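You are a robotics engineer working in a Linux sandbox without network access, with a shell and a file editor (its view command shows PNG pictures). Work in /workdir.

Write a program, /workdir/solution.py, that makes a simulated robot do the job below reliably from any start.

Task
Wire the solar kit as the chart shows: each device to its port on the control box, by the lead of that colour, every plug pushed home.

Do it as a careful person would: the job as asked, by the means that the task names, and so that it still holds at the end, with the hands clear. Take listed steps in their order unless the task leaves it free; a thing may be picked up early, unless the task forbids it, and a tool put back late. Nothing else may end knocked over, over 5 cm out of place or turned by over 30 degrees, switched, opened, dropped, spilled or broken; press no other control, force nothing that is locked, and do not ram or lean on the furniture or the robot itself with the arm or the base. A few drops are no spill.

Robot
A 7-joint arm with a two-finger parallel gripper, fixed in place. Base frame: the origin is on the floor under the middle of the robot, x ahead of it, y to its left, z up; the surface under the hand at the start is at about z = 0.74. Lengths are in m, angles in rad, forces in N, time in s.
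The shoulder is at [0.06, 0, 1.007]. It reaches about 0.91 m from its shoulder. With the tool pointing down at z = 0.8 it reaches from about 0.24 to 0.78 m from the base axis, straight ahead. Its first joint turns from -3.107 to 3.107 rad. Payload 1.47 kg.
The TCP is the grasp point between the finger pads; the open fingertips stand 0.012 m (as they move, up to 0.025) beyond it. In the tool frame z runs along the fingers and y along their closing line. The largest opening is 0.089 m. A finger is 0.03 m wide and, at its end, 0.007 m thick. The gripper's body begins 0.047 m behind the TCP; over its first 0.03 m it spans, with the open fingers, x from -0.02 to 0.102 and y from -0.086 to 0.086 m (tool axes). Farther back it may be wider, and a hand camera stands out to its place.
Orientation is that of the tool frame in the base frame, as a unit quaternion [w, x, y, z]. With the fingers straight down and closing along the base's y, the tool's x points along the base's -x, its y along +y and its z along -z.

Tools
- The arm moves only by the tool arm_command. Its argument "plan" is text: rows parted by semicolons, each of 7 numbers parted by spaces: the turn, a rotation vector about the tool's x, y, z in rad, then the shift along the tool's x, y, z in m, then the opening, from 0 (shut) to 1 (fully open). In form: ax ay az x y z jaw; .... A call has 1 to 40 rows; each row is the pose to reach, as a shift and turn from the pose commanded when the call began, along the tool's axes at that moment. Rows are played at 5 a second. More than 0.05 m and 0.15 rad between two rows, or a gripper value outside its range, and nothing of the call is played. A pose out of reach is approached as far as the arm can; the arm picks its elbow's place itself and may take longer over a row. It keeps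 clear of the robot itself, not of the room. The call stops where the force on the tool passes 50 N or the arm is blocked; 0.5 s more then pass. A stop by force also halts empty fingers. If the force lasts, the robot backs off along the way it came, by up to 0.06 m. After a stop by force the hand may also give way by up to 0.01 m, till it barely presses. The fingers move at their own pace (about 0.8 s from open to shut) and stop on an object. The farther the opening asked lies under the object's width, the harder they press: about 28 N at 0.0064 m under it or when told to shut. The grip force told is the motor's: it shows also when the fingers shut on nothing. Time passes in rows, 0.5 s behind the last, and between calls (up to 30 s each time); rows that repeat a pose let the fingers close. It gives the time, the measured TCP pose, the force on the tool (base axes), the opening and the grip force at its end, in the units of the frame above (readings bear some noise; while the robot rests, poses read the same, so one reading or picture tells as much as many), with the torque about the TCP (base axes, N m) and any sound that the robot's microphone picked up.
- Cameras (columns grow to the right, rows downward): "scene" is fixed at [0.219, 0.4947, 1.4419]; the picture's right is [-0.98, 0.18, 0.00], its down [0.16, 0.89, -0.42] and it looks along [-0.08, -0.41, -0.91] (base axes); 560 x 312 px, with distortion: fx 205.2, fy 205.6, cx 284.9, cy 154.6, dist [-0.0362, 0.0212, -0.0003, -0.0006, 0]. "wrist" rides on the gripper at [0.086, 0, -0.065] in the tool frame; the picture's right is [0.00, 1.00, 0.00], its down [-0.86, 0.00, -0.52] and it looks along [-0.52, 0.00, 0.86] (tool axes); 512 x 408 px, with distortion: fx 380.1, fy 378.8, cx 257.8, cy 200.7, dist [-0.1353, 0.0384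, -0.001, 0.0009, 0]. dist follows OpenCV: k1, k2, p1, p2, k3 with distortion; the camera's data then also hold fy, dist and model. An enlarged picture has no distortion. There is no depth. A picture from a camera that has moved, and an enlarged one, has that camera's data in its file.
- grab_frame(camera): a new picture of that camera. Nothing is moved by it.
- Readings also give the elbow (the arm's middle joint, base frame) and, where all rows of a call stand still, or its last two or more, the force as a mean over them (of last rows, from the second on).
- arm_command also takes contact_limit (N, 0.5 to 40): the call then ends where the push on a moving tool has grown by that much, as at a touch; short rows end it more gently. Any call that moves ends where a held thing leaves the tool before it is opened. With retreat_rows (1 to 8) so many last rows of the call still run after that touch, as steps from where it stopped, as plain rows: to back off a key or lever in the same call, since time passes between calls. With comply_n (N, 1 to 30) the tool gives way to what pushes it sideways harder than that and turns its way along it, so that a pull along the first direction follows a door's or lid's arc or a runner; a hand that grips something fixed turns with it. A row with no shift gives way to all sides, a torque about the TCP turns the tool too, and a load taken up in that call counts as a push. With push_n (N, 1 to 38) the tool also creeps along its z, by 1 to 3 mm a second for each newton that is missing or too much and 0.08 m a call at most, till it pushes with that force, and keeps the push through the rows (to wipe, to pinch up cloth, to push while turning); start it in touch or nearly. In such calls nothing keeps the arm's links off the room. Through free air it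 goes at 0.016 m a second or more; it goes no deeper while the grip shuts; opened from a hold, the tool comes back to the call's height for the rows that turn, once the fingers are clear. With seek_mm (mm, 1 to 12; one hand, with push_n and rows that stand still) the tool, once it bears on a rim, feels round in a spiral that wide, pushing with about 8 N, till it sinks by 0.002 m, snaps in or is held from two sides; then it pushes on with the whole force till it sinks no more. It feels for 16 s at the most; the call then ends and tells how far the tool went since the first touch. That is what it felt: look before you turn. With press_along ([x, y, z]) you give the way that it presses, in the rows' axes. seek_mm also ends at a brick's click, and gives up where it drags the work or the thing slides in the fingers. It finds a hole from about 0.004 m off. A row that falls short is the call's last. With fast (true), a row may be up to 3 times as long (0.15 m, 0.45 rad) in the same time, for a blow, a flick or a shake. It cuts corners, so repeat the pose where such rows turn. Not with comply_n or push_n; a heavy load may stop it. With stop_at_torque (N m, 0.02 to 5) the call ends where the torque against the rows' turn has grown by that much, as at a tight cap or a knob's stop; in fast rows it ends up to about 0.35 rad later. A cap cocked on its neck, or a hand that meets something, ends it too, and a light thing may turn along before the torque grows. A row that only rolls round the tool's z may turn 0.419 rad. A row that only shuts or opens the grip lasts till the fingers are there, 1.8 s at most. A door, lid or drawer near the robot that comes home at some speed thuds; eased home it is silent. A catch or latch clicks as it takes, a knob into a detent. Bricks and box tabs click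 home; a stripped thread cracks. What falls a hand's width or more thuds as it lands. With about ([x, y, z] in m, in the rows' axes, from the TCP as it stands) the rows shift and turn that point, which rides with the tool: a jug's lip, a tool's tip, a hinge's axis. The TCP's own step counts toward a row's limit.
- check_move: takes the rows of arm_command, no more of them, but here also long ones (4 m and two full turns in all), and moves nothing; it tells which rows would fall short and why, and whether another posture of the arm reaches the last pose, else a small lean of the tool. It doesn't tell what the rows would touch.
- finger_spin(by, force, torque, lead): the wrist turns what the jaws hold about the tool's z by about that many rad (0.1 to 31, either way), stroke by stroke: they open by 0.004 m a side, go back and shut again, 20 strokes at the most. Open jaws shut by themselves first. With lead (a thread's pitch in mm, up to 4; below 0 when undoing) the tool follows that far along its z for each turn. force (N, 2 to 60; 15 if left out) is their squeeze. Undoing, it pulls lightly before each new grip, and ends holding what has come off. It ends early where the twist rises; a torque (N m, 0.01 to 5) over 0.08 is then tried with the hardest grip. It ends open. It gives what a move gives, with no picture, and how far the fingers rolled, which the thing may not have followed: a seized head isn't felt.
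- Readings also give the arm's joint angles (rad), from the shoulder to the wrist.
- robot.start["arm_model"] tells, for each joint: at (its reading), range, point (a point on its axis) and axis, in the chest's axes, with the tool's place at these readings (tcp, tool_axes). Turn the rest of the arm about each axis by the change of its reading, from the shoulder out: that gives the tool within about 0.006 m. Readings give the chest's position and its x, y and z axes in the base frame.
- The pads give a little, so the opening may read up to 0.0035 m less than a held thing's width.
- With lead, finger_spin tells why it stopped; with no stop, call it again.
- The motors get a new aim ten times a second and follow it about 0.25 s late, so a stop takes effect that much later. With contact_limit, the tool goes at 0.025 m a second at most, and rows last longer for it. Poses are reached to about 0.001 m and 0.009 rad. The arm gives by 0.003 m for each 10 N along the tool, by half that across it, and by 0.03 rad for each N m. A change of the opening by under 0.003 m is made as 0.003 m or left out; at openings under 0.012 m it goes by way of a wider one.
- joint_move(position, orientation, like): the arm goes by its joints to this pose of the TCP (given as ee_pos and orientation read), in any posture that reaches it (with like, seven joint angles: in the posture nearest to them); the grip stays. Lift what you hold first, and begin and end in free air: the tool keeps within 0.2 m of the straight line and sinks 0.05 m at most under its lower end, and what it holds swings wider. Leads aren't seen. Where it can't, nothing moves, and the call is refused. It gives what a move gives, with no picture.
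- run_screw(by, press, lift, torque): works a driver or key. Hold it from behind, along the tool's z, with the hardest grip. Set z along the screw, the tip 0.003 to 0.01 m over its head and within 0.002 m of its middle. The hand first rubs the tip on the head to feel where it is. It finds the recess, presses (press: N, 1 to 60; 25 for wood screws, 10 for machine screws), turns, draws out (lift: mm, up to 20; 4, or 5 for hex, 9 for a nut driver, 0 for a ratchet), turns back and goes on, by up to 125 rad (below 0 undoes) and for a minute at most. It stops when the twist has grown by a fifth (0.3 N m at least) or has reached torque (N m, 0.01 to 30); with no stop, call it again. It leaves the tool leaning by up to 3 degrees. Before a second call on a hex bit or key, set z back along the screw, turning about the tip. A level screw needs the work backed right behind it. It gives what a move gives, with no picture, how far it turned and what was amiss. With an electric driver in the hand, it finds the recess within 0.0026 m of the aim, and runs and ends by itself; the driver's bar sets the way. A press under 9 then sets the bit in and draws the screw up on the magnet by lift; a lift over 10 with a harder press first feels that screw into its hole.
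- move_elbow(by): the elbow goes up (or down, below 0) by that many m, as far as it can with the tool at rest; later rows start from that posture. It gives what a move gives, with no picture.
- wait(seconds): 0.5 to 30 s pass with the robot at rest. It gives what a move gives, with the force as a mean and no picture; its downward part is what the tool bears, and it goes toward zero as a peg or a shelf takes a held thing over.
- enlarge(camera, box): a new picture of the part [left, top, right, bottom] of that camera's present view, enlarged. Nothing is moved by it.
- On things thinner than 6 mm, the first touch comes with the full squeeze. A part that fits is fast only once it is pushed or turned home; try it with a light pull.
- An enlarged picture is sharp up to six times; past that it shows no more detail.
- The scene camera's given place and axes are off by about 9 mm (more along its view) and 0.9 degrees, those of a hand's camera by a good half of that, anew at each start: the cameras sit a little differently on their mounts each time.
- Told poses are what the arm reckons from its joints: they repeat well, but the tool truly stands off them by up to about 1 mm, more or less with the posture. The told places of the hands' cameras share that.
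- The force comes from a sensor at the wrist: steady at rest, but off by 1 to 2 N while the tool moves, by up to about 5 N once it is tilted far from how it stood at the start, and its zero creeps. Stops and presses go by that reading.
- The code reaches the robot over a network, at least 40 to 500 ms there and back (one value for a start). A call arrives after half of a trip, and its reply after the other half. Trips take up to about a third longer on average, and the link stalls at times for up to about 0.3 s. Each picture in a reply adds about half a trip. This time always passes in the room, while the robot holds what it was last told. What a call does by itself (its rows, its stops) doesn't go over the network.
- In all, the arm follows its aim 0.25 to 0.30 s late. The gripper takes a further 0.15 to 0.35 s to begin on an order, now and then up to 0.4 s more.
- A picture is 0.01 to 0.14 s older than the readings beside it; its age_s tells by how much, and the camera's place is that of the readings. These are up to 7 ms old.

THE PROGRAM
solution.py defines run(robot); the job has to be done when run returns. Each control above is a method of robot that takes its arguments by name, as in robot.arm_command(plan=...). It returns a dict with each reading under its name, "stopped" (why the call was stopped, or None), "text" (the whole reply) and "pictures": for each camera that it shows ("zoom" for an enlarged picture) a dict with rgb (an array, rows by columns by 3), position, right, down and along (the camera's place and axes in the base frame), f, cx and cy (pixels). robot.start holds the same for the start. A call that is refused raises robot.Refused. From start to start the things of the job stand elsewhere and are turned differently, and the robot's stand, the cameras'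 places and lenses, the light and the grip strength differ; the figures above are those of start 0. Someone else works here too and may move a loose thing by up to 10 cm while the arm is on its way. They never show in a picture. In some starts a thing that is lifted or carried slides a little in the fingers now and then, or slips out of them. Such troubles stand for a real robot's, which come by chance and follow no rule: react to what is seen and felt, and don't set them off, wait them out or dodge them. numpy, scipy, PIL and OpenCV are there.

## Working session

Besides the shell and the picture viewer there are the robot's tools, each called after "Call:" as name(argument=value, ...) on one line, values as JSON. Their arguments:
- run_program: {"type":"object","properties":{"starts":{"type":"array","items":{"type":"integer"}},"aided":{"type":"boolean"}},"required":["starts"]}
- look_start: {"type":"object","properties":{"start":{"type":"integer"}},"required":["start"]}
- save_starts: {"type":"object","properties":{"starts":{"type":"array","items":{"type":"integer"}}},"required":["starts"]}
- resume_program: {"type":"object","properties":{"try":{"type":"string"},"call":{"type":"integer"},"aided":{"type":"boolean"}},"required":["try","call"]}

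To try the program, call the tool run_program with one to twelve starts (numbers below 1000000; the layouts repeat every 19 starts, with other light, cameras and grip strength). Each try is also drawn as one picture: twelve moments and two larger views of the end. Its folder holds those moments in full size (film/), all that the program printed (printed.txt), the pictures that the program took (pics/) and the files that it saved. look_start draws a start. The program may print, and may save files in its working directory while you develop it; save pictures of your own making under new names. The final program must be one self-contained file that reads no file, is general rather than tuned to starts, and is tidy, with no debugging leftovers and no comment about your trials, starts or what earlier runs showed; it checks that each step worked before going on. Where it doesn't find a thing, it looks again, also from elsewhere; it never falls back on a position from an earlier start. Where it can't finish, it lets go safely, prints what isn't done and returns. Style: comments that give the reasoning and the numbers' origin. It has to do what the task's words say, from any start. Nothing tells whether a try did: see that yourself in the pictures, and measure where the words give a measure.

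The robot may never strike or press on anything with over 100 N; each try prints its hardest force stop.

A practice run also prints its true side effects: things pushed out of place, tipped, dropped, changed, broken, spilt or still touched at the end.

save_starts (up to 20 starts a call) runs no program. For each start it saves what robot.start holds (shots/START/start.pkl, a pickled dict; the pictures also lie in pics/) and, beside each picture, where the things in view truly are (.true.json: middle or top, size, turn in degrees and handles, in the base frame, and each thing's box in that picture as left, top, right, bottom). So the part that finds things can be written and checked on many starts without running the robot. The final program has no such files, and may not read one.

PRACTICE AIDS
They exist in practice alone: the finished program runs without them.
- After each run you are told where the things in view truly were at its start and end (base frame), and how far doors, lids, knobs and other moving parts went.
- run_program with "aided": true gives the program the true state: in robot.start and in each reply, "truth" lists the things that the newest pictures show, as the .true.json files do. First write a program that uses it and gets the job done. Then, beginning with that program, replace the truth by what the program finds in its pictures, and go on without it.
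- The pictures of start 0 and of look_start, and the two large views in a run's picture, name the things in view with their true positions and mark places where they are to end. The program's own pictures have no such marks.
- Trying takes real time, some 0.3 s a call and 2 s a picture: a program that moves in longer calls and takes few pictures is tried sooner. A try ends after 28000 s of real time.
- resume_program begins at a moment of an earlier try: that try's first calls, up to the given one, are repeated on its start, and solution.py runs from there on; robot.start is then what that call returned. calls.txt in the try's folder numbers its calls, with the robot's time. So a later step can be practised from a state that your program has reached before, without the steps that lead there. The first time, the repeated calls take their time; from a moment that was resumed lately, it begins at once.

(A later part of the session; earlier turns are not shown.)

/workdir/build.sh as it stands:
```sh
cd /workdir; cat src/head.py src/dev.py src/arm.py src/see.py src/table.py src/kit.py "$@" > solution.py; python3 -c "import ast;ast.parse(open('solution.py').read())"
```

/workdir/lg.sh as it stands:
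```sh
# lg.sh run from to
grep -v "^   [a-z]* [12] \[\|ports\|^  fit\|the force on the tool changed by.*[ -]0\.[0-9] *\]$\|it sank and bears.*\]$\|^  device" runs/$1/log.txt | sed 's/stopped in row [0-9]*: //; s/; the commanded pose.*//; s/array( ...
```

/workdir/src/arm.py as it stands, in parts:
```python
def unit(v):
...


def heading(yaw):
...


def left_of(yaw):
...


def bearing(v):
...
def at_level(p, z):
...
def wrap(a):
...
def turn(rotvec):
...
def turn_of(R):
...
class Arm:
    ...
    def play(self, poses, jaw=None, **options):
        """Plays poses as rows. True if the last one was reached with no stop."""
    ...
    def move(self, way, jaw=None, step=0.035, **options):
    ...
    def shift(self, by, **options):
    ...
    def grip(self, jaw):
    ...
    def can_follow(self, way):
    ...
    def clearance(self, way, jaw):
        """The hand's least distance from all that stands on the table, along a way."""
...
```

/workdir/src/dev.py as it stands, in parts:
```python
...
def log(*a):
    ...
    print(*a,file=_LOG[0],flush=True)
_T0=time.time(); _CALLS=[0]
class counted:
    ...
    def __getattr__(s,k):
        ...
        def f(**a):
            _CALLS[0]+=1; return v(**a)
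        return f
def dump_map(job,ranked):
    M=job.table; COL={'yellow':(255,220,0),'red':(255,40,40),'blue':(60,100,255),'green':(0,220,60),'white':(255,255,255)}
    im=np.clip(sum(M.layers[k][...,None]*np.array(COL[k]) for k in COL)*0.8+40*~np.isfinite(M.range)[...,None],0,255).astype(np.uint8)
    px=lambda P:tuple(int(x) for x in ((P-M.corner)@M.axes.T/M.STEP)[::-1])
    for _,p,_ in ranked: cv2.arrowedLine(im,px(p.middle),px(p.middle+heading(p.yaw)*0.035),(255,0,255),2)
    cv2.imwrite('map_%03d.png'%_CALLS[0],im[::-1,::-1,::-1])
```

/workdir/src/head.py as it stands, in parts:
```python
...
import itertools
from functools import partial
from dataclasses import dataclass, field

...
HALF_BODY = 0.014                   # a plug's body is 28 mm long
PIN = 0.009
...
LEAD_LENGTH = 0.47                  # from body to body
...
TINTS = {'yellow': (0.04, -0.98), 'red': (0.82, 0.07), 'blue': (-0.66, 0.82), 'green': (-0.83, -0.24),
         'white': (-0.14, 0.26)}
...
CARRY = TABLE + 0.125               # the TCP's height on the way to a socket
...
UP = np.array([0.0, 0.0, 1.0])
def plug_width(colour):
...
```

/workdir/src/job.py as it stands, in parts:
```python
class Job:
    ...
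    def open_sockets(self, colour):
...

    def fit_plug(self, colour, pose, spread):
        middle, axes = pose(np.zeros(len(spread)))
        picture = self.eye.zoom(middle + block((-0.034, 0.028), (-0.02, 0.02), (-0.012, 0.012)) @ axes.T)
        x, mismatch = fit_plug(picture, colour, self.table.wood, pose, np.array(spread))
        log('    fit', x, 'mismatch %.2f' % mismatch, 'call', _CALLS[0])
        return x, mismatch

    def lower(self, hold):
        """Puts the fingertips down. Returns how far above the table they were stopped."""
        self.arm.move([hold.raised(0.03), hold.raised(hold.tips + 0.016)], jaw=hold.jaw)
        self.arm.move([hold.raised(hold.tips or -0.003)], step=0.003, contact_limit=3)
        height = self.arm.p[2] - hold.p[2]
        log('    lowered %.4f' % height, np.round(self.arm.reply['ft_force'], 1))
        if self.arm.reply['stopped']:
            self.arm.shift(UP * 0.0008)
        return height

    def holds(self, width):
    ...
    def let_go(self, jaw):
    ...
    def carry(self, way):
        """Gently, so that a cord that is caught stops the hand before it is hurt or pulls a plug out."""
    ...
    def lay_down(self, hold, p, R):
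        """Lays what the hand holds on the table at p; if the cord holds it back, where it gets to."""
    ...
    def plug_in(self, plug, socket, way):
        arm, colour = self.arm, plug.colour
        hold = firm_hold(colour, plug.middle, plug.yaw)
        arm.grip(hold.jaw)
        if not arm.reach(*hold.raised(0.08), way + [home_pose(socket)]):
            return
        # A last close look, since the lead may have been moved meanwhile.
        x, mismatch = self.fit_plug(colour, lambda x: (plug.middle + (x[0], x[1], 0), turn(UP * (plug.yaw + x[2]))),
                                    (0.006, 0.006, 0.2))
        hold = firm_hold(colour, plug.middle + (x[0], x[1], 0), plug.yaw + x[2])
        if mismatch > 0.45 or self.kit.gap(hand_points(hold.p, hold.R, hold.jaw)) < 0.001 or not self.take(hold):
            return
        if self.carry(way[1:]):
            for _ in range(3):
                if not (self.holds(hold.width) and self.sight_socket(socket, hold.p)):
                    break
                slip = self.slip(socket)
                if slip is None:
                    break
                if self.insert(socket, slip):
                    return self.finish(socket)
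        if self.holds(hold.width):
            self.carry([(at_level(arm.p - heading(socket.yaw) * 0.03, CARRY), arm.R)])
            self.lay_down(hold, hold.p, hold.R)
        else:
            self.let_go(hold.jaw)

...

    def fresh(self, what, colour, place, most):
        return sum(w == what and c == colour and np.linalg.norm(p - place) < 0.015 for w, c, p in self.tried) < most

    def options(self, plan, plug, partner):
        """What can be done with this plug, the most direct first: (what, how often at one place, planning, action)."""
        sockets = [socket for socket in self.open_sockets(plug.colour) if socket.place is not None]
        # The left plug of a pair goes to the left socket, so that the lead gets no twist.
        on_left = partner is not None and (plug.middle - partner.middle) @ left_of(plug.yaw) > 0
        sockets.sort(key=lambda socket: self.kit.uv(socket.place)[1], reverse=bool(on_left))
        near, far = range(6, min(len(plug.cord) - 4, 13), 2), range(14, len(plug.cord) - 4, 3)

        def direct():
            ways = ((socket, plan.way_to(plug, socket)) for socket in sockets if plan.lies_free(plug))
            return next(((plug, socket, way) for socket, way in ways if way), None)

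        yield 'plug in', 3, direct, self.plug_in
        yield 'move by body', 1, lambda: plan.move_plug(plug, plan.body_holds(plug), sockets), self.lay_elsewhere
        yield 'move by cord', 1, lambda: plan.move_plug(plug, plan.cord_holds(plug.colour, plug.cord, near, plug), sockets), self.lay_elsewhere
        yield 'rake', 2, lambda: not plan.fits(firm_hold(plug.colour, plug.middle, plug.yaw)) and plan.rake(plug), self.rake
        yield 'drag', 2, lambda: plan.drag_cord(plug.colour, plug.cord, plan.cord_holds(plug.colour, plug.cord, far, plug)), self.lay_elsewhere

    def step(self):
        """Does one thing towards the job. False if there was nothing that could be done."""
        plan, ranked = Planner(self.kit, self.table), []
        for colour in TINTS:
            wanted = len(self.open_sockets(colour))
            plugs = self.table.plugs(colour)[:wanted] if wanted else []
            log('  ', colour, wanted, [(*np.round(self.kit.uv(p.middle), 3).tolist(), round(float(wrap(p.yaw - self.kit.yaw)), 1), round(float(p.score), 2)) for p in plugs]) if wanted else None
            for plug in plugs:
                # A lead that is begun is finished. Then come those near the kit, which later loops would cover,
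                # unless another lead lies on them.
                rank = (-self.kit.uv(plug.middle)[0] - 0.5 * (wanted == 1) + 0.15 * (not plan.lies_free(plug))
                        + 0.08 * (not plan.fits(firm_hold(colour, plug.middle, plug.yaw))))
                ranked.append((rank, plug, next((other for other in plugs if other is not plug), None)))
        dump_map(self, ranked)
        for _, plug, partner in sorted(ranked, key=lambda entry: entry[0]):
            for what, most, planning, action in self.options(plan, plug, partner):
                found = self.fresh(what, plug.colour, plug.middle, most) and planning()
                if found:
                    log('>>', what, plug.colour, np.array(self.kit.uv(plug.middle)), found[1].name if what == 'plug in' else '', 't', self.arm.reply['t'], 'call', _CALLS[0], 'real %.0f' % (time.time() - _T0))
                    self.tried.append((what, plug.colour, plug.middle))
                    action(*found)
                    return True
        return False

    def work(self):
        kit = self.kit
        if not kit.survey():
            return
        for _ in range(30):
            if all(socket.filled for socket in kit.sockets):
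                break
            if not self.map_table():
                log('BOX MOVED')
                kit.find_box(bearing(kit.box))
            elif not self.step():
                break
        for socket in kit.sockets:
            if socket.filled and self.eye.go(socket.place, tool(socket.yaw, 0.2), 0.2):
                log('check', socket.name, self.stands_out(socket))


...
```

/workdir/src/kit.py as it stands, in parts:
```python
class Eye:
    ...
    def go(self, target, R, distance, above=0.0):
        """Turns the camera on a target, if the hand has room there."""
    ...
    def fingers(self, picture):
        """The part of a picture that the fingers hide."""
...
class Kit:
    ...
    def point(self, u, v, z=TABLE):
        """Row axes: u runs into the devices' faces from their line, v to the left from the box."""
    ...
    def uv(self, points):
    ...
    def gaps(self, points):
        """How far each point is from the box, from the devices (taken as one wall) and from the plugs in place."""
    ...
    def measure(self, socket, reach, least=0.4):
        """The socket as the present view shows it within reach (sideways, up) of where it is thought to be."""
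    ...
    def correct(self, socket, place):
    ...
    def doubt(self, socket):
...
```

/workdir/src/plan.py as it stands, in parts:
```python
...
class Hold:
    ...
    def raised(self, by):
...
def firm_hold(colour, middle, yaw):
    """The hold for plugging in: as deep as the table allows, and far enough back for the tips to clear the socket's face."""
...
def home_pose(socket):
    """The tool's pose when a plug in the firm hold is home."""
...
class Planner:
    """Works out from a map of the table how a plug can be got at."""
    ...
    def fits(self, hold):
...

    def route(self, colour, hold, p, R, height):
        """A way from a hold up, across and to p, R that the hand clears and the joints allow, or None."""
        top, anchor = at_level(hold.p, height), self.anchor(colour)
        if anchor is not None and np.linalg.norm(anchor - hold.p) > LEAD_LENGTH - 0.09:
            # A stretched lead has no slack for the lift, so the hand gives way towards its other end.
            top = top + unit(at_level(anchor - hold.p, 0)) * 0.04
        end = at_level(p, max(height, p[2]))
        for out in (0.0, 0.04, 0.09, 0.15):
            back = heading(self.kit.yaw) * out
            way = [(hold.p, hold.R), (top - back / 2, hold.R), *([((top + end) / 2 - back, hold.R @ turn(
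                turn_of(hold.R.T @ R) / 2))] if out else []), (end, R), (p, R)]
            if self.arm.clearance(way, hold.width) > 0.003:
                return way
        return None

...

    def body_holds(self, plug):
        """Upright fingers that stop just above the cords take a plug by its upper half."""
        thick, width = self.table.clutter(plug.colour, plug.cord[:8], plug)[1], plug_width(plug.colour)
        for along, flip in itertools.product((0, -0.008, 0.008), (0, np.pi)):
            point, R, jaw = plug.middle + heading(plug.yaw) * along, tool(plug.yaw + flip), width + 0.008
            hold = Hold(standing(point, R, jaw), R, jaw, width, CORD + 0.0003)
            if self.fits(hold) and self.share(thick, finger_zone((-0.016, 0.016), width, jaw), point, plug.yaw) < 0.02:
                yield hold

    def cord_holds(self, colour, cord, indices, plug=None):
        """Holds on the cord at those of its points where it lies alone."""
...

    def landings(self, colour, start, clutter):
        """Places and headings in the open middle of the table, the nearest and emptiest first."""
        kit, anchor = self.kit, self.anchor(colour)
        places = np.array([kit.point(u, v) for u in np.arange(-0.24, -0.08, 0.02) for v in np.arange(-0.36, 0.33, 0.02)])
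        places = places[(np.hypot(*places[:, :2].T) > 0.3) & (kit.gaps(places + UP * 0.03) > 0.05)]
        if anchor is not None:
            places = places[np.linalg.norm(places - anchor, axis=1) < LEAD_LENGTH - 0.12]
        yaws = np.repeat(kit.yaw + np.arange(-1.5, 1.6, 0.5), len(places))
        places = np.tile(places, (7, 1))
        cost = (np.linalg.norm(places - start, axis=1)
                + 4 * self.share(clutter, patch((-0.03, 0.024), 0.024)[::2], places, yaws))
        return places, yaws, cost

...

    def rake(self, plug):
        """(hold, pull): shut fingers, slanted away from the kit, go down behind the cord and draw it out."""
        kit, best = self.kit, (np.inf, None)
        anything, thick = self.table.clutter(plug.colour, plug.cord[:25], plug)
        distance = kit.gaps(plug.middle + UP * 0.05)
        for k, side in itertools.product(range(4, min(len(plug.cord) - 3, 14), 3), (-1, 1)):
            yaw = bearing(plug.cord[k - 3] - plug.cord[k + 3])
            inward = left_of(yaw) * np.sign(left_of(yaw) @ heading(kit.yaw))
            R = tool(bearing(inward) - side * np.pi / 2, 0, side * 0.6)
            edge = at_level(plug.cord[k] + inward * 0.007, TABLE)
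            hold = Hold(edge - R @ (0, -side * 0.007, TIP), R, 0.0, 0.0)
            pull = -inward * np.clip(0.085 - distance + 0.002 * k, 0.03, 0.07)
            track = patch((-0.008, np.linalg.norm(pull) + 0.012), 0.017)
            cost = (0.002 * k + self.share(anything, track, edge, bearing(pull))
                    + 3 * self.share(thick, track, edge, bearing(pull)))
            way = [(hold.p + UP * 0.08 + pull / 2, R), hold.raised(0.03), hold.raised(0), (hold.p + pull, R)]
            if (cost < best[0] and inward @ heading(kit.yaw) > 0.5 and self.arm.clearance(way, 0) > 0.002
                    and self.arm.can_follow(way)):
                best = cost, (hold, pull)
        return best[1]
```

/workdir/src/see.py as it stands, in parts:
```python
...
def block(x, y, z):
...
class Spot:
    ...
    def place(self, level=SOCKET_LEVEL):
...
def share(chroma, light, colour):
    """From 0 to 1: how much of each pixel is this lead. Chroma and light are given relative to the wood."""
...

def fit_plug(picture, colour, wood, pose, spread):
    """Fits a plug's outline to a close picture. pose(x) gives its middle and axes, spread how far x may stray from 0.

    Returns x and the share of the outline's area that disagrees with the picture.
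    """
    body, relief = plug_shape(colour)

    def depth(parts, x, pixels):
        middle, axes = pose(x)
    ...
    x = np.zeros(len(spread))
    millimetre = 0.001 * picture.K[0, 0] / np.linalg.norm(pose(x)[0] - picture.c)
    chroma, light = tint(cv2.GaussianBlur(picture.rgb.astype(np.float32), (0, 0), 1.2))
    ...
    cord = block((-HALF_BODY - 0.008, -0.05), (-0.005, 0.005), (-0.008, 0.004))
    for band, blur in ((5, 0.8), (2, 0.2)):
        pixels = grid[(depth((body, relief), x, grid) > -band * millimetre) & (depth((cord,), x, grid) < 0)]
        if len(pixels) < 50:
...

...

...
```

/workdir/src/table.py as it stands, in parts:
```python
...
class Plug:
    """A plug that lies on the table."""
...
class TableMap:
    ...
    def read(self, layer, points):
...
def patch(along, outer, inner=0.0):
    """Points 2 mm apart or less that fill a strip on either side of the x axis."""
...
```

View /workdir/v/a.png

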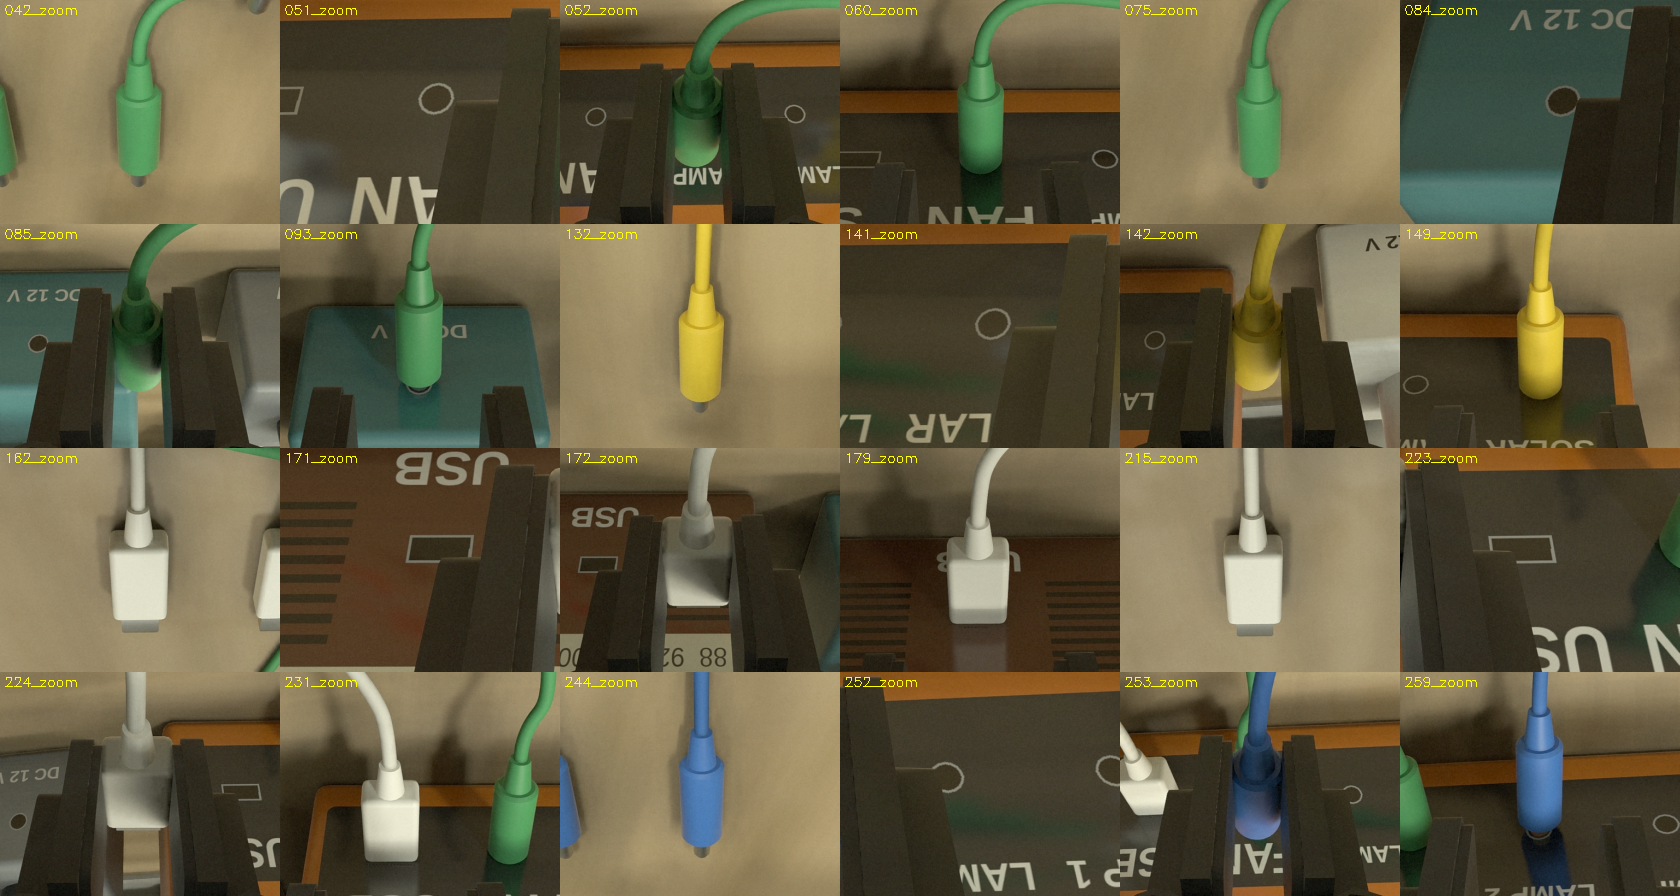

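```bash
cd /workdir && sh lg.sh 018_start14 2 8; python3 - <<'E'
s=open('src/plan.py').read()
a=s.index('    def route(self'); b=s.index('    def body_holds(self')
s=s[:a]+'''    def route(self, colour, hold, p, R, height, then=()):
        """A way from a hold up, across and to p, R that the hand clears and the joints allow, or None."""
        top, end, anchor = at_level(hold.p, height), at_level(p, max(height, p[2])), self.anchor(colour)
        if anchor is not None and np.linalg.norm(anchor - hold.p) > LEAD_LENGTH - 0.09:
            # A stretched lead has no slack for the lift, so the hand gives way towards its other end.
            top = top + unit(at_level(anchor - hold.p, 0)) * 0.04
        short = turn_of(R @ hold.R.T)[2]
        # Where the last joint would run out, the plug goes the long way round, higher, to pass over its own cord.
        for swing, rise in [(short, 0.0)] + [(short - np.sign(short) * 2 * np.pi, 0.05)] * bool(then):
            tries = 0
            for out in (0.0, 0.04, 0.08, 0.13, 0.19):
                bow = UP * rise - heading(self.kit.yaw) * out
                way = [(hold.p, hold.R), (top + at_level(bow, 0) / 4, hold.R)] + [
                    (top + (end - top) * t + bow * np.sin(np.pi * t) ** 0.7, turn(UP * swing * t) @ hold.R)
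                    for t in (0.25, 0.5, 0.75)] + [(end, R), (p, R)]
                if tries < 2 and self.arm.clearance(way, hold.width) > 0.003:
                    if self.arm.can_follow([hold.raised(0.08), *way, *then]):
                        return way
                    tries += 1
        return None

    def way_to(self, plug, socket):
        """The way on which the plug, taken in the firm hold, goes straight to this socket, or None."""
        hold, (home, R) = firm_hold(plug.colour, plug.middle, plug.yaw), home_pose(socket)
        before = at_level(home - heading(socket.yaw) * 0.05, CARRY)
        return self.route(plug.colour, hold, before, R, CARRY, [(home, R)]) if self.fits(hold) else None

'''+s[b:]
a=s.index('    def landings(self'); b=s.index('    def rake(self')
s=s[:a]+'''    def landings(self, colour):
        """Places in the open middle of the table that the lead reaches."""
        kit, anchor = self.kit, self.anchor(colour)
        places = np.array([kit.point(u, v) for u in np.arange(-0.25, -0.07, 0.01) for v in np.arange(-0.36, 0.33, 0.01)])
        places = places[(np.hypot(*places[:, :2].T) > 0.3) & (kit.gaps(places + UP * 0.03) > 0.04)]
        return places if anchor is None else places[np.linalg.norm(places - anchor, axis=1) < LEAD_LENGTH - 0.1]

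    def move_plug(self, plug, holds, sockets):
        """(hold, way) that lays the plug where the firm hold can take it and bring it to one of the sockets."""
        # The cord is springy: a plug stays as it is laid only if it points away from where its cord lies,
        # and if it has been drawn there rather than pushed.
        pivot = plug.cord[30] if len(plug.cord) > 30 else plug.middle - heading(plug.yaw) * 0.14
        places = self.landings(plug.colour)
        yaws = bearing(places - pivot) + wrap(plug.yaw - bearing(plug.middle - pivot)) / 2
        moved, pushed = (np.linalg.norm(places - plug.middle, axis=1),
                         np.linalg.norm(plug.middle - pivot) - np.linalg.norm(places - pivot, axis=1))
        clutter = self.table.clutter(plug.colour, plug.cord[:30], plug)[0]
        cost = (moved + (moved < 0.025) + 2 * np.maximum(pushed, 0)
                + 3 * self.share(clutter, patch((-0.026, 0.022), 0.022)[::3], places, yaws)
                + self.share(clutter, patch((-0.04, 0.034), 0.034)[::7], places, yaws))
        for hold in itertools.islice(holds, 4):
            order, tries = np.argsort(cost)[:400], 0
            while len(order) and tries < 4:
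                k, order = order[0], order[1:]
                laid = Plug(plug.colour, at_level(places[k], plug.middle[2]), yaws[k], 0)
                swing, firm = turn(UP * (yaws[k] - plug.yaw)), firm_hold(plug.colour, laid.middle, laid.yaw)
                end = replace(hold, p=laid.middle + swing @ (hold.p - plug.middle), R=swing @ hold.R, jaw=hold.jaw + 0.01)
                if self.fits(end) and self.fits(replace(firm, jaw=firm.jaw + 0.025)):
                    way = self.route(plug.colour, hold, end.p, end.R, hold.p[2] + 0.045)
                    if way and any(self.way_to(laid, socket) for socket in sockets):
                        return hold, way
                    # What the joints refuse at one place they mostly refuse near it too.
                    order, tries = order[np.linalg.norm(places[order] - places[k], axis=1) > 0.06], tries + 1
        return None

    def drag_cord(self, colour, cord, holds):
        """(hold, way) that draws the cord's first point, and what hangs on it, after the hand into the open."""
        places = self.landings(colour)
        middle = np.linalg.norm(places - self.kit.point(-0.16, 0), axis=1)
        for hold in itertools.islice(holds, 6):
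            drawn = np.linalg.norm(places - cord[0], axis=1) - np.linalg.norm(hold.p - cord[0])
            cost = 2 * np.abs(drawn - 0.08) + 0.5 * np.linalg.norm(places - hold.p, axis=1) + 0.5 * middle
            for k in np.argsort(cost)[:100:20]:
                end = replace(hold, p=at_level(places[k], hold.p[2]), jaw=hold.jaw + 0.01)
                way = self.fits(end) and self.route(colour, hold, end.p, end.R, hold.p[2] + 0.08)
                if way:
                    return hold, way
        return None

'''+s[b:]
open('src/plan.py','w').write(s)

s=open('src/head.py').read()
s=s.replace("import dataclass, field","import dataclass, field, replace").replace("from functools import partial\n","")
open('src/head.py','w').write(s)

s=open('src/see.py').read()
s=s.replace("def fit_plug(picture, colour, wood, pose, spread):","def fit_plug(picture, colour, wood, pose, spread, rear_only=False):")
s=s.replace("""    for band, blur in ((5, 0.8), (2, 0.2)):
        pixels = grid[(depth((body, relief), x, grid) > -band * millimetre) & (depth((cord,), x, grid) < 0)]""","""    left_out = (cord, block((0.008, 0.04), (-0.02, 0.02), (0, 0.007))) if rear_only else (cord,)
    for band, blur in ((5, 0.8), (2, 0.2)):
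        pixels = grid[(depth((body, relief), x, grid) > -band * millimetre) & (depth(left_out, x, grid) < 0)]""")
open('src/see.py','w').write(s)

s=open('src/job.py').read()
s=s.replace("def fit_plug(self, colour, pose, spread):","def fit_plug(self, colour, pose, spread, rear_only=False):").replace("pose, np.array(spread))","pose, np.array(spread), rear_only)")
s=s.replace("self.arm.shift(UP * 0.0008)","self.arm.shift(UP * 0.0004)")
a=s.index("        if self.carry(way[1:]):"); b=s.index("    def fresh(self")
s=s[:a]+'''        # The plug sits that much lower in the fingers as they stood higher than the table allows.
        sag = np.clip(arm.p[2] - hold.p[2], 0, 0.002)
        if self.carry(way[1:]) and self.sight_socket(socket, hold.p):
            for sideways, up in ((0, 0), (0, 0.002), (0, -0.002), (0.002, 0.001), (-0.002, 0.001), (0, 0.004)):
                if not self.holds(hold.width):
                    break
                result = self.insert(socket, left_of(socket.yaw) * sideways + UP * (up + sag))
                if result != 'missed':
                    return self.finish(socket, result == 'home')
        if self.holds(hold.width):
            self.carry([(arm.p - heading(socket.yaw) * 0.01, arm.R), (at_level(arm.p - heading(socket.yaw) * 0.03, CARRY), arm.R)])
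            self.carry(way[-2:0:-1])
            self.lay_down(hold, hold.p, hold.R)
        else:
            self.let_go(hold.jaw)

    def sight_socket(self, socket, came_from):
        """Looks past the fingers at the socket, first from the side that the cord trails to."""
        (home, R), left = home_pose(socket), left_of(socket.yaw)
        first = 1 if (came_from - home) @ left > 0 else -1
        for side in (first, -first):
            p = home - heading(socket.yaw) * 0.035 + left * side * 0.035 + UP * 0.06
            if self.arm.clearance([(self.arm.p, self.arm.R), (p, R)], self.arm.opening) > 0.002 and self.carry([(p, R)]):
                spot = self.kit.measure(socket, (0.014, 0.01), 0.6)
                if spot:
                    self.kit.correct(socket, spot.place())
                    return True
        self.kit.doubt(socket)
        return False

    def push(self, start, R, inward, depth, most):
        """Pushes along a line from start, step by step: 'home' at the snap, else 'missed' or 'stuck'.

        The arm gives by about 0.5 mm for each newton and sinks as it does, which would cock the plug in the
        fingers. So each step aims anew at the line, and the line follows the push of the hole's chamfer.
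        """
        arm, touched = self.arm, None
        arm.play([(start, R)] * 2)
        zero = np.array(arm.reply['ft_force'])
        for _ in range(30):
            force = np.array(arm.reply['ft_force']) - zero
            push, gone = -force @ inward, (arm.p - start) @ inward
            log('      ', np.round((arm.p - start) @ turn(UP * bearing(inward)) * 1e3, 1), np.round(force @ turn(UP * bearing(inward)), 1))
            if 'snap' in arm.reply['text']:
                return 'home'
            if touched is None and push > 1.5:
                touched = gone, push
            if touched and 5 < push - touched[1] < 10 and gone - touched[0] < 0.0007 and gone < depth - PIN / 2:
                return 'missed'
            if push > most or gone > depth + 0.003:
                break
            start = start + np.clip((force + push * inward) * 0.00015, -0.0004, 0.0004) * (touched is not None)
            arm.play([(start + inward * (gone + 0.0018), R)] * 2)
        return 'stuck'

    def insert(self, socket, offset):
        """Brings the pin to the socket from above, between the plugs beside it, and pushes it in."""
        arm, (home, R), inward = self.arm, home_pose(socket), heading(socket.yaw)
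        start = home + offset - inward * (PIN + 0.004)
        if np.linalg.norm(arm.p - start) > 0.02:
            before = start - inward * 0.005
            if not arm.move([(before + UP * 0.03, R), (before, R)], contact_limit=6):
                return 'missed'
        arm.move([(start, R)])
        result = self.push(start, R, inward, PIN + 0.004, 25)
        log('    insert', result, 'end', np.round((arm.p - home - offset) @ turn(UP * socket.yaw) * 1e3, 1), 'offset', offset, 'call', _CALLS[0])
        self.ease(inward)
        if result == 'missed':
            arm.shift(-inward * 0.004)
        return result

    def ease(self, inward):
        """Takes the push off, so that the hand doesn't jump when it lets go."""
        self.arm.shift(inward * min(np.array(self.arm.reply['ft_force']) @ inward, 0) * 0.0004)

    def stands_out(self, socket):
        """How far the plug in this socket is from home, as the present view shows it; None if there is none."""
        inward, axes = heading(socket.yaw), turn(UP * socket.yaw)
        x, mismatch = self.fit_plug(socket.colour, lambda x: (socket.place - inward * HALF_BODY + axes @ (-x[0], x[1], 0), axes),
                                    (0.005, 0.002), rear_only=True)
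        return x[0] if mismatch < 0.6 else None

    def finish(self, socket, snapped):
        arm = self.arm
        arm.grip(plug_width(socket.colour) + 0.01)
        arm.move([(arm.p + UP * 0.02 - heading(socket.yaw) * 0.006, arm.R), (arm.p + UP * 0.06 - heading(socket.yaw) * 0.025, arm.R)])
        out = self.stands_out(socket)
        socket.filled = snapped or out is not None

'''+s[b:]
a=s.index("        yield 'plug in', 3"); b=s.index("    def work(self)")
s=s[:a]+'''        yield 0.0, 'plug in', 3, direct, self.plug_in
        yield 0.1, 'move by body', 1, lambda: plan.move_plug(plug, plan.body_holds(plug), sockets), self.lay_elsewhere
        yield 0.11, 'move by cord', 1, lambda: plan.move_plug(plug, plan.cord_holds(plug.colour, plug.cord, near, plug), sockets), self.lay_elsewhere
        yield 0.12, 'rake', 2, lambda: not plan.fits(firm_hold(plug.colour, plug.middle, plug.yaw)) and plan.rake(plug), self.rake
        yield 0.9, 'drag', 2, lambda: plan.drag_cord(plug.colour, plug.cord, plan.cord_holds(plug.colour, plug.cord, far, plug)), self.lay_elsewhere

    def step(self):
        """Does one thing towards the job. False if there was nothing that could be done."""
        plan, options, seen = Planner(self.kit, self.table), [], []
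        for colour in TINTS:
            wanted = len(self.open_sockets(colour))
            plugs = self.table.plugs(colour)[:wanted] if wanted else []
            log('  ', colour, wanted, [(*np.round(self.kit.uv(p.middle), 3).tolist(), round(float(wrap(p.yaw - self.kit.yaw)), 1), round(float(p.score), 2)) for p in plugs]) if wanted else None
            for plug in plugs:
                # A lead that is begun is finished. Then come those near the kit, which later loops would cover.
                rank = -self.kit.uv(plug.middle)[0] - 0.3 * (wanted == 1)
                partner = next((other for other in plugs if other is not plug), None)
                options += [(rank + cost, plug, *rest) for cost, *rest in self.options(plan, plug, partner)]
                seen.append(plug)
        dump_map(self, seen)
        for _, plug, what, most, planning, action in sorted(options, key=lambda option: option[0]):
            found = self.fresh(what, plug.colour, plug.middle, most) and planning()
            if found:
                log('>>', what, plug.colour, np.array(self.kit.uv(plug.middle)), found[1].name if what == 'plug in' else '', 't', self.arm.reply['t'], 'call', _CALLS[0], 'real %.0f' % (time.time() - _T0))
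                self.tried.append((what, plug.colour, plug.middle))
                action(*found)
                return True
        return False

'''+s[b:]
s=s.replace("range(30):\n            if all(socket.filled","range(22):\n            if all(socket.filled").replace("'real %.0f' % (time.time() - _T0))\n","'real %.0f' % (time.time() - _T0))\n")
s+="    log('TIMES', {k: (v[0], round(v[1])) for k, v in _TIMES.items()})\n"
open('src/job.py','w').write(s)

s=open('src/dev.py').read()
s=s.replace("_CALLS[0]+=1; return v(**a)","_CALLS[0]+=1; t=time.time(); T=_TIMES.setdefault(k+('+cl' if 'contact_limit' in a else ''),[0,0])\n            try: r=v(**a)\n            finally: T[0]+=1; T[1]+=time.time()-t\n            if 'heard' in r['text']: log('      HEARD',r['text'].split('heard')[1].split('\\n')[0],_CALLS[0])\n            return r").replace("_CALLS=[0]","_CALLS=[0]; _TIMES={}")
s=s.replace("for _,p,_ in ranked:","for p in ranked:")
s+='''    k=job.kit; pickle.dump(dict(layers={c:cv2.imencode('.png',np.uint8(v*255))[1] for c,v in M.layers.items()},wood=M.wood,origin=k.origin,yaw=k.yaw,box=k.box,box_yaw=k.box_yaw,mount=job.eye.mount,q=job.arm.q,tried=job.tried,
        sockets=[(s.place,s.yaw,s.filled) for s in k.sockets],start={a:job.arm.robot.start[a] for a in ('arm_model','chest position','chest axes','ee_pos','orientation','joint angles','opening')}),open('state_%03d.pkl'%_CALLS[0],'wb'))
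'''
open('src/dev.py','w').write(s)
E
sh build.sh src/plan.py src/job.py
```

```text
 REFUSED [0.2994 0.336 1.1 ] [ 3.0156 0.681 -2.4422 2.1701 0.7035 1.3233 2.1777] [-0.902 0.641 2.307 2.044 -0.599 1.419 -2.372]
>> plug in white [-0.0741 -0.183 ] radio t 59.7 call 32 real 38
 REFUSED [0.3792 0.2423 1.1 ] [ 2.5334 0.5955 -2.3559 2.0335 0.7079 1.5667 1.5342] [ 0.194 0.579 1.703 1.566 -0.354 1.759 -2.028]
>> plug in white [-0.0744 -0.1809] radio t 78.0 call 42 real 48
 fit [-0.0011 0.0008 0.002 ] mismatch 0.11 call 45
 lowered 0.0003 [-0.5 0.1 0.7]
 opening 0.0172
```

Call:
run_program(starts=[0,1,4,7,9,12], aided=true)

```text
start 0: the program ran to its end; ended at 874 s after 520 calls; force stops 0; side effects: none; picture: runs/021_start0/film.png
truly, at the start (base frame, m): yellow lead middle [0.465, 0.361, 0.742]; yellow plug middle [0.433, 0.226, 0.747], turned 176.0 degrees; yellow plug middle [0.477, 0.222, 0.747], turned 176.0 degrees; red lead middle [0.416, -0.225, 0.743]; red plug middle [0.327, -0.114, 0.747], turned 29.0 degrees; red plug middle [0.368, -0.096, 0.747], turned 32.0 degrees; blue lead middle [0.269, 0.205, 0.742]; blue plug middle [0.293, 0.068, 0.746], turned -161.0 degrees; blue plug middle [0.335, 0.083, 0.746], turned -161.0 degrees; green lead middle [0.491, 0.258, 0.743]; green plug middle [0.411, 0.145, 0.746], turned -168.0 degrees; green plug middle [0.455, 0.155, 0.746], turned -168.0 degrees; white lead middle [0.373, -0.1, 0.743]; white plug middle [0.385, 0.038, 0.745], turned -14.0 degrees; white plug middle [0.429, 0.027, 0.745], turned -14.0 degrees; control box middle [0.613, 0.119, 0.793], turned -99.0 degrees
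truly, at the end (base frame, m): yellow lead middle [0.426, 0.318, 0.772]; yellow plug middle [0.556, 0.205, 0.776], turned 80.0 degrees; yellow plug middle [0.541, 0.42, 0.776], turned -90.0 degrees; red lead middle [0.456, 0.022, 0.765]; red plug middle [0.365, -0.041, 0.748], turned 54.0 degrees; red plug middle [0.55, 0.167, 0.777], turned 80.0 degrees; blue lead middle [0.413, 0.052, 0.753]; blue plug middle [0.54, -0.04, 0.776], turned -91.0 degrees; blue plug middle [0.545, 0.129, 0.775], turned -98.0 degrees; green lead middle [0.426, -0.015, 0.751]; green plug middle [0.54, -0.15, 0.775], turned -89.0 degrees; green plug middle [0.539, 0.092, 0.775], turned -98.0 degrees; white lead middle [0.467, -0.097, 0.755]; white plug middle [0.533, 0.055, 0.776], turned -101.0 degrees; white plug middle [0.54, -0.279, 0.776], turned -92.0 degrees

start 1: the program ran to its end; ended at 989 s after 563 calls; force stops 0; side effects: solar blue lead a on the floor; solar blue lead b on the floor; picture: runs/021_start1/film.png
truly, at the start (base frame, m): yellow lead middle [0.474, 0.184, 0.742]; yellow plug middle [0.387, 0.075, 0.746], turned 151.0 degrees; yellow plug middle [0.426, 0.053, 0.746], turned 151.0 degrees; red lead middle [0.383, -0.136, 0.743]; red plug middle [0.296, -0.029, 0.746], turned 37.0 degrees; red plug middle [0.332, -0.006, 0.746], turned 30.0 degrees; blue lead middle [0.331, 0.355, 0.742]; blue plug middle [0.295, 0.22, 0.746], turned 174.0 degrees; blue plug middle [0.34, 0.216, 0.746], turned 174.0 degrees; green lead middle [0.523, 0.344, 0.761]; green plug middle [0.46, 0.228, 0.746], turned 152.0 degrees; green plug middle [0.502, 0.209, 0.746], turned 154.0 degrees; white lead middle [0.445, -0.18, 0.743]; white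 plug middle [0.479, -0.045, 0.745], turned -24.0 degrees; white plug middle [0.52, -0.064, 0.745], turned -23.0 degrees; control box middle [0.605, 0.129, 0.793], turned -85.0 degrees
truly, at the end (base frame, m): yellow lead middle [0.459, 0.235, 0.759]; yellow plug middle [0.518, 0.17, 0.775], turned 106.0 degrees; yellow plug middle [0.54, 0.42, 0.776], turned -89.0 degrees; red lead middle [0.357, 0.016, 0.754]; red plug middle [0.202, -0.024, 0.649], turned 73.0 degrees; red plug middle [0.529, 0.134, 0.776], turned -75.0 degrees; green lead middle [0.454, 0.003, 0.764]; green plug middle [0.54, -0.149, 0.776], turned -93.0 degrees; green plug middle [0.539, 0.089, 0.766], turned -81.0 degrees; white lead middle [0.445, -0.106, 0.761]; white plug middle [0.563, 0.026, 0.776], turned -76.0 degrees; white plug middle [0.54, -0.279, 0.776], turned -92.0 degrees; control box middle [0.608, 0.118, 0.793], turned -73.0 degrees

start 4: the program ran to its end; ended at 1178 s after 584 calls; force stops 0; side effects: none; picture: runs/021_start4/film.png
truly, at the start (base frame, m): yellow lead middle [0.178, 0.435, 0.743]; yellow plug middle [0.301, 0.372, 0.746], turned -109.0 degrees; yellow plug middle [0.316, 0.415, 0.746], turned -110.0 degrees; red lead middle [0.468, 0.068, 0.742]; red plug middle [0.415, 0.197, 0.746], turned 13.0 degrees; red plug middle [0.459, 0.207, 0.746], turned 13.0 degrees; blue lead middle [0.168, 0.39, 0.743]; blue plug middle [0.253, 0.289, 0.746], turned -125.0 degrees; blue plug middle [0.291, 0.312, 0.746], turned -124.0 degrees; green lead middle [0.255, 0.441, 0.743]; green plug middle [0.355, 0.375, 0.746], turned -96.0 degrees; green plug middle [0.403, 0.402, 0.746], turned -113.0 degrees; white lead middle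 [0.588, 0.099, 0.742]; white plug middle [0.546, 0.232, 0.745], turned 8.0 degrees; white plug middle [0.59, 0.238, 0.745], turned 8.0 degrees
truly, at the end (base frame, m): yellow lead middle [0.248, 0.471, 0.757]; yellow plug middle [0.401, 0.493, 0.776], turned -45.0 degrees; yellow plug middle [0.262, 0.643, 0.776], turned -44.0 degrees; red lead middle [0.37, 0.403, 0.754]; red plug middle [0.347, 0.558, 0.776], turned -42.0 degrees; red plug middle [0.43, 0.467, 0.776], turned -43.0 degrees; blue lead middle [0.267, 0.35, 0.74]; blue plug middle [0.163, 0.263, 0.615], turned 156.0 degrees; blue plug middle [0.457, 0.44, 0.775], turned -44.0 degrees; green lead middle [0.483, 0.248, 0.754]; green plug middle [0.483, 0.413, 0.775], turned -45.0 degrees; white lead middle [0.563, 0.195, 0.756]; white plug middle [0.511, 0.387, 0.776], turned -43.0 degrees

start 7: the program ran to its end; ended at 1006 s after 521 calls; force stops 0; side effects: none; picture: runs/021_start7/film.png
truly, at the start (base frame, m): yellow lead middle [0.3, 0.146, 0.744]; yellow plug middle [0.355, 0.018, 0.746], turned -147.0 degrees; yellow plug middle [0.393, 0.042, 0.747], turned -147.0 degrees; red lead middle [0.347, -0.281, 0.743]; red plug middle [0.342, -0.139, 0.746], turned -6.0 degrees; red plug middle [0.367, -0.149, 0.747], turned 3.0 degrees; blue lead middle [0.243, 0.286, 0.736]; blue plug middle [0.288, 0.154, 0.746], turned -149.0 degrees; blue plug middle [0.327, 0.177, 0.746], turned -149.0 degrees; green lead middle [0.449, 0.303, 0.742]; green plug middle [0.434, 0.165, 0.746], turned -177.0 degrees; green plug middle [0.479, 0.167, 0.746], turned -177.0 degrees; white lead middle [0.409, -0.179, 0.743]; white plug middle [0.448, -0.047, 0.745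], turned -21.0 degrees; white plug middle [0.489, -0.064, 0.745], turned -25.0 degrees; red tape gun middle [0.438, 0.649, 0.769], turned 2.0 degrees
truly, at the end (base frame, m): yellow lead middle [0.409, 0.252, 0.754]; yellow plug middle [0.522, 0.145, 0.775], turned -70.0 degrees; yellow plug middle [0.54, 0.37, 0.776], turned -89.0 degrees; red lead middle [0.468, 0.093, 0.769]; red plug middle [0.54, 0.249, 0.776], turned -86.0 degrees; red plug middle [0.535, 0.108, 0.776], turned -66.0 degrees; blue lead middle [0.413, -0.009, 0.765]; blue plug middle [0.539, -0.09, 0.776], turned -90.0 degrees; blue plug middle [0.549, 0.074, 0.776], turned -70.0 degrees; green lead middle [0.459, -0.05, 0.761]; green plug middle [0.541, -0.199, 0.776], turned -92.0 degrees; green plug middle [0.562, 0.038, 0.777], turned -69.0 degrees; white lead middle [0.401, -0.192, 0.755]; white plug middle [0.447, 0.004, 0.75], turned -29.0 degrees; control box middle [0.614, 0.098, 0.793], turned -69.0 degrees

start 9: the program ran to its end; ended at 1364 s after 603 calls; force stops 0; side effects: none; picture: runs/021_start9/film.png
truly, at the start (base frame, m): yellow lead middle [0.375, 0.085, 0.746]; yellow plug middle [0.364, -0.054, 0.746], turned -174.0 degrees; yellow plug middle [0.408, -0.05, 0.746], turned -174.0 degrees; red lead middle [0.308, -0.259, 0.742]; red plug middle [0.277, -0.123, 0.746], turned 3.0 degrees; red plug middle [0.322, -0.12, 0.746], turned 3.0 degrees; blue lead middle [0.358, 0.191, 0.742]; blue plug middle [0.313, 0.06, 0.746], turned 170.0 degrees; blue plug middle [0.357, 0.052, 0.746], turned 170.0 degrees; green lead middle [0.513, 0.111, 0.742]; green plug middle [0.456, -0.011, 0.746], turned 156.0 degrees; green plug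 middle [0.497, -0.03, 0.746], turned 156.0 degrees; white lead middle [0.466, -0.308, 0.742]; white plug middle [0.481, -0.169, 0.745], turned -16.0 degrees; white plug middle [0.524, -0.182, 0.745], turned -16.0 degrees; control box middle [0.64, -0.029, 0.793], turned -100.0 degrees
truly, at the end (base frame, m): yellow lead middle [0.373, 0.183, 0.752]; yellow plug middle [0.37, -0.018, 0.747], turned -176.0 degrees; yellow plug middle [0.539, 0.27, 0.777], turned -90.0 degrees; red lead middle [0.346, -0.193, 0.748]; red plug middle [0.203, -0.101, 0.675], turned -144.0 degrees; red plug middle [0.452, -0.351, 0.751], turned 44.0 degrees; blue lead middle [0.321, 0.193, 0.742]; blue plug middle [0.311, 0.06, 0.746], turned -169.0 degrees; blue plug middle [0.356, 0.053, 0.747], turned 179.0 degrees; green lead middle [0.448, -0.173, 0.758]; green plug middle [0.541, -0.299, 0.776], turned -91.0 degrees; green plug middle [0.565, -0.055, 0.776], turned 82.0 degrees; white lead middle [0.507, -0.248, 0.764]; white plug middle [0.558, -0.093, 0.775], turned -98.0 degrees; white plug middle [0.54, -0.43, 0.776], turned -90.0 degrees

start 12: the program ran to its end; ended at 1152 s after 535 calls; force stops 0; side effects: none; picture: runs/021_start12/film.png
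truly, at the start (base frame, m): yellow lead middle [0.272, 0.327, 0.743]; yellow plug middle [0.399, 0.274, 0.746], turned -103.0 degrees; yellow plug middle [0.409, 0.318, 0.746], turned -103.0 degrees; red lead middle [0.362, 0.029, 0.726]; red plug middle [0.306, 0.155, 0.747], turned 10.0 degrees; red plug middle [0.352, 0.162, 0.747], turned 9.0 degrees; blue lead middle [0.145, 0.453, 0.742]; blue plug middle [0.175, 0.317, 0.746], turned -158.0 degrees; blue plug middle [0.216, 0.333, 0.746], turned -158.0 degrees; green lead middle [0.204, 0.585, 0.742]; green plug middle [0.298, 0.483, 0.746], turned -128.0 degrees; green plug middle [0.326, 0.518, 0.746], turned -128.0 degrees; white lead middle [0.607, 0.155, 0.742]; white plug middle [0.475, 0.201, 0.745], turned 62.0 degrees; white plug middle [0.497, 0.241, 0.745], turned 62.0 degrees; control box middle [0.498, 0.484, 0.793], turned -39.0 degrees
truly, at the end (base frame, m): yellow lead middle [0.23, 0.444, 0.757]; yellow plug middle [0.395, 0.477, 0.776], turned -39.0 degrees; yellow plug middle [0.227, 0.608, 0.776], turned -44.0 degrees; red lead middle [0.362, 0.029, 0.726]; red plug middle [0.306, 0.155, 0.747], turned 10.0 degrees; red plug middle [0.352, 0.162, 0.747], turned 9.0 degrees; blue lead middle [0.145, 0.455, 0.742]; blue plug middle [0.174, 0.316, 0.747], turned -156.0 degrees; blue plug middle [0.232, 0.344, 0.747], turned -148.0 degrees; green lead middle [0.444, 0.223, 0.75]; green plug middle [0.292, 0.339, 0.747], turned 80.0 degrees; white lead middle [0.635, 0.087, 0.753]; white plug middle [0.477, 0.168, 0.745], turned -119.0 degrees; white plug middle [0.721, 0.114, 0.776], turned -45.0 degrees; control box middle [0.498, 0.484, 0.793], turned -39.0 degrees
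```

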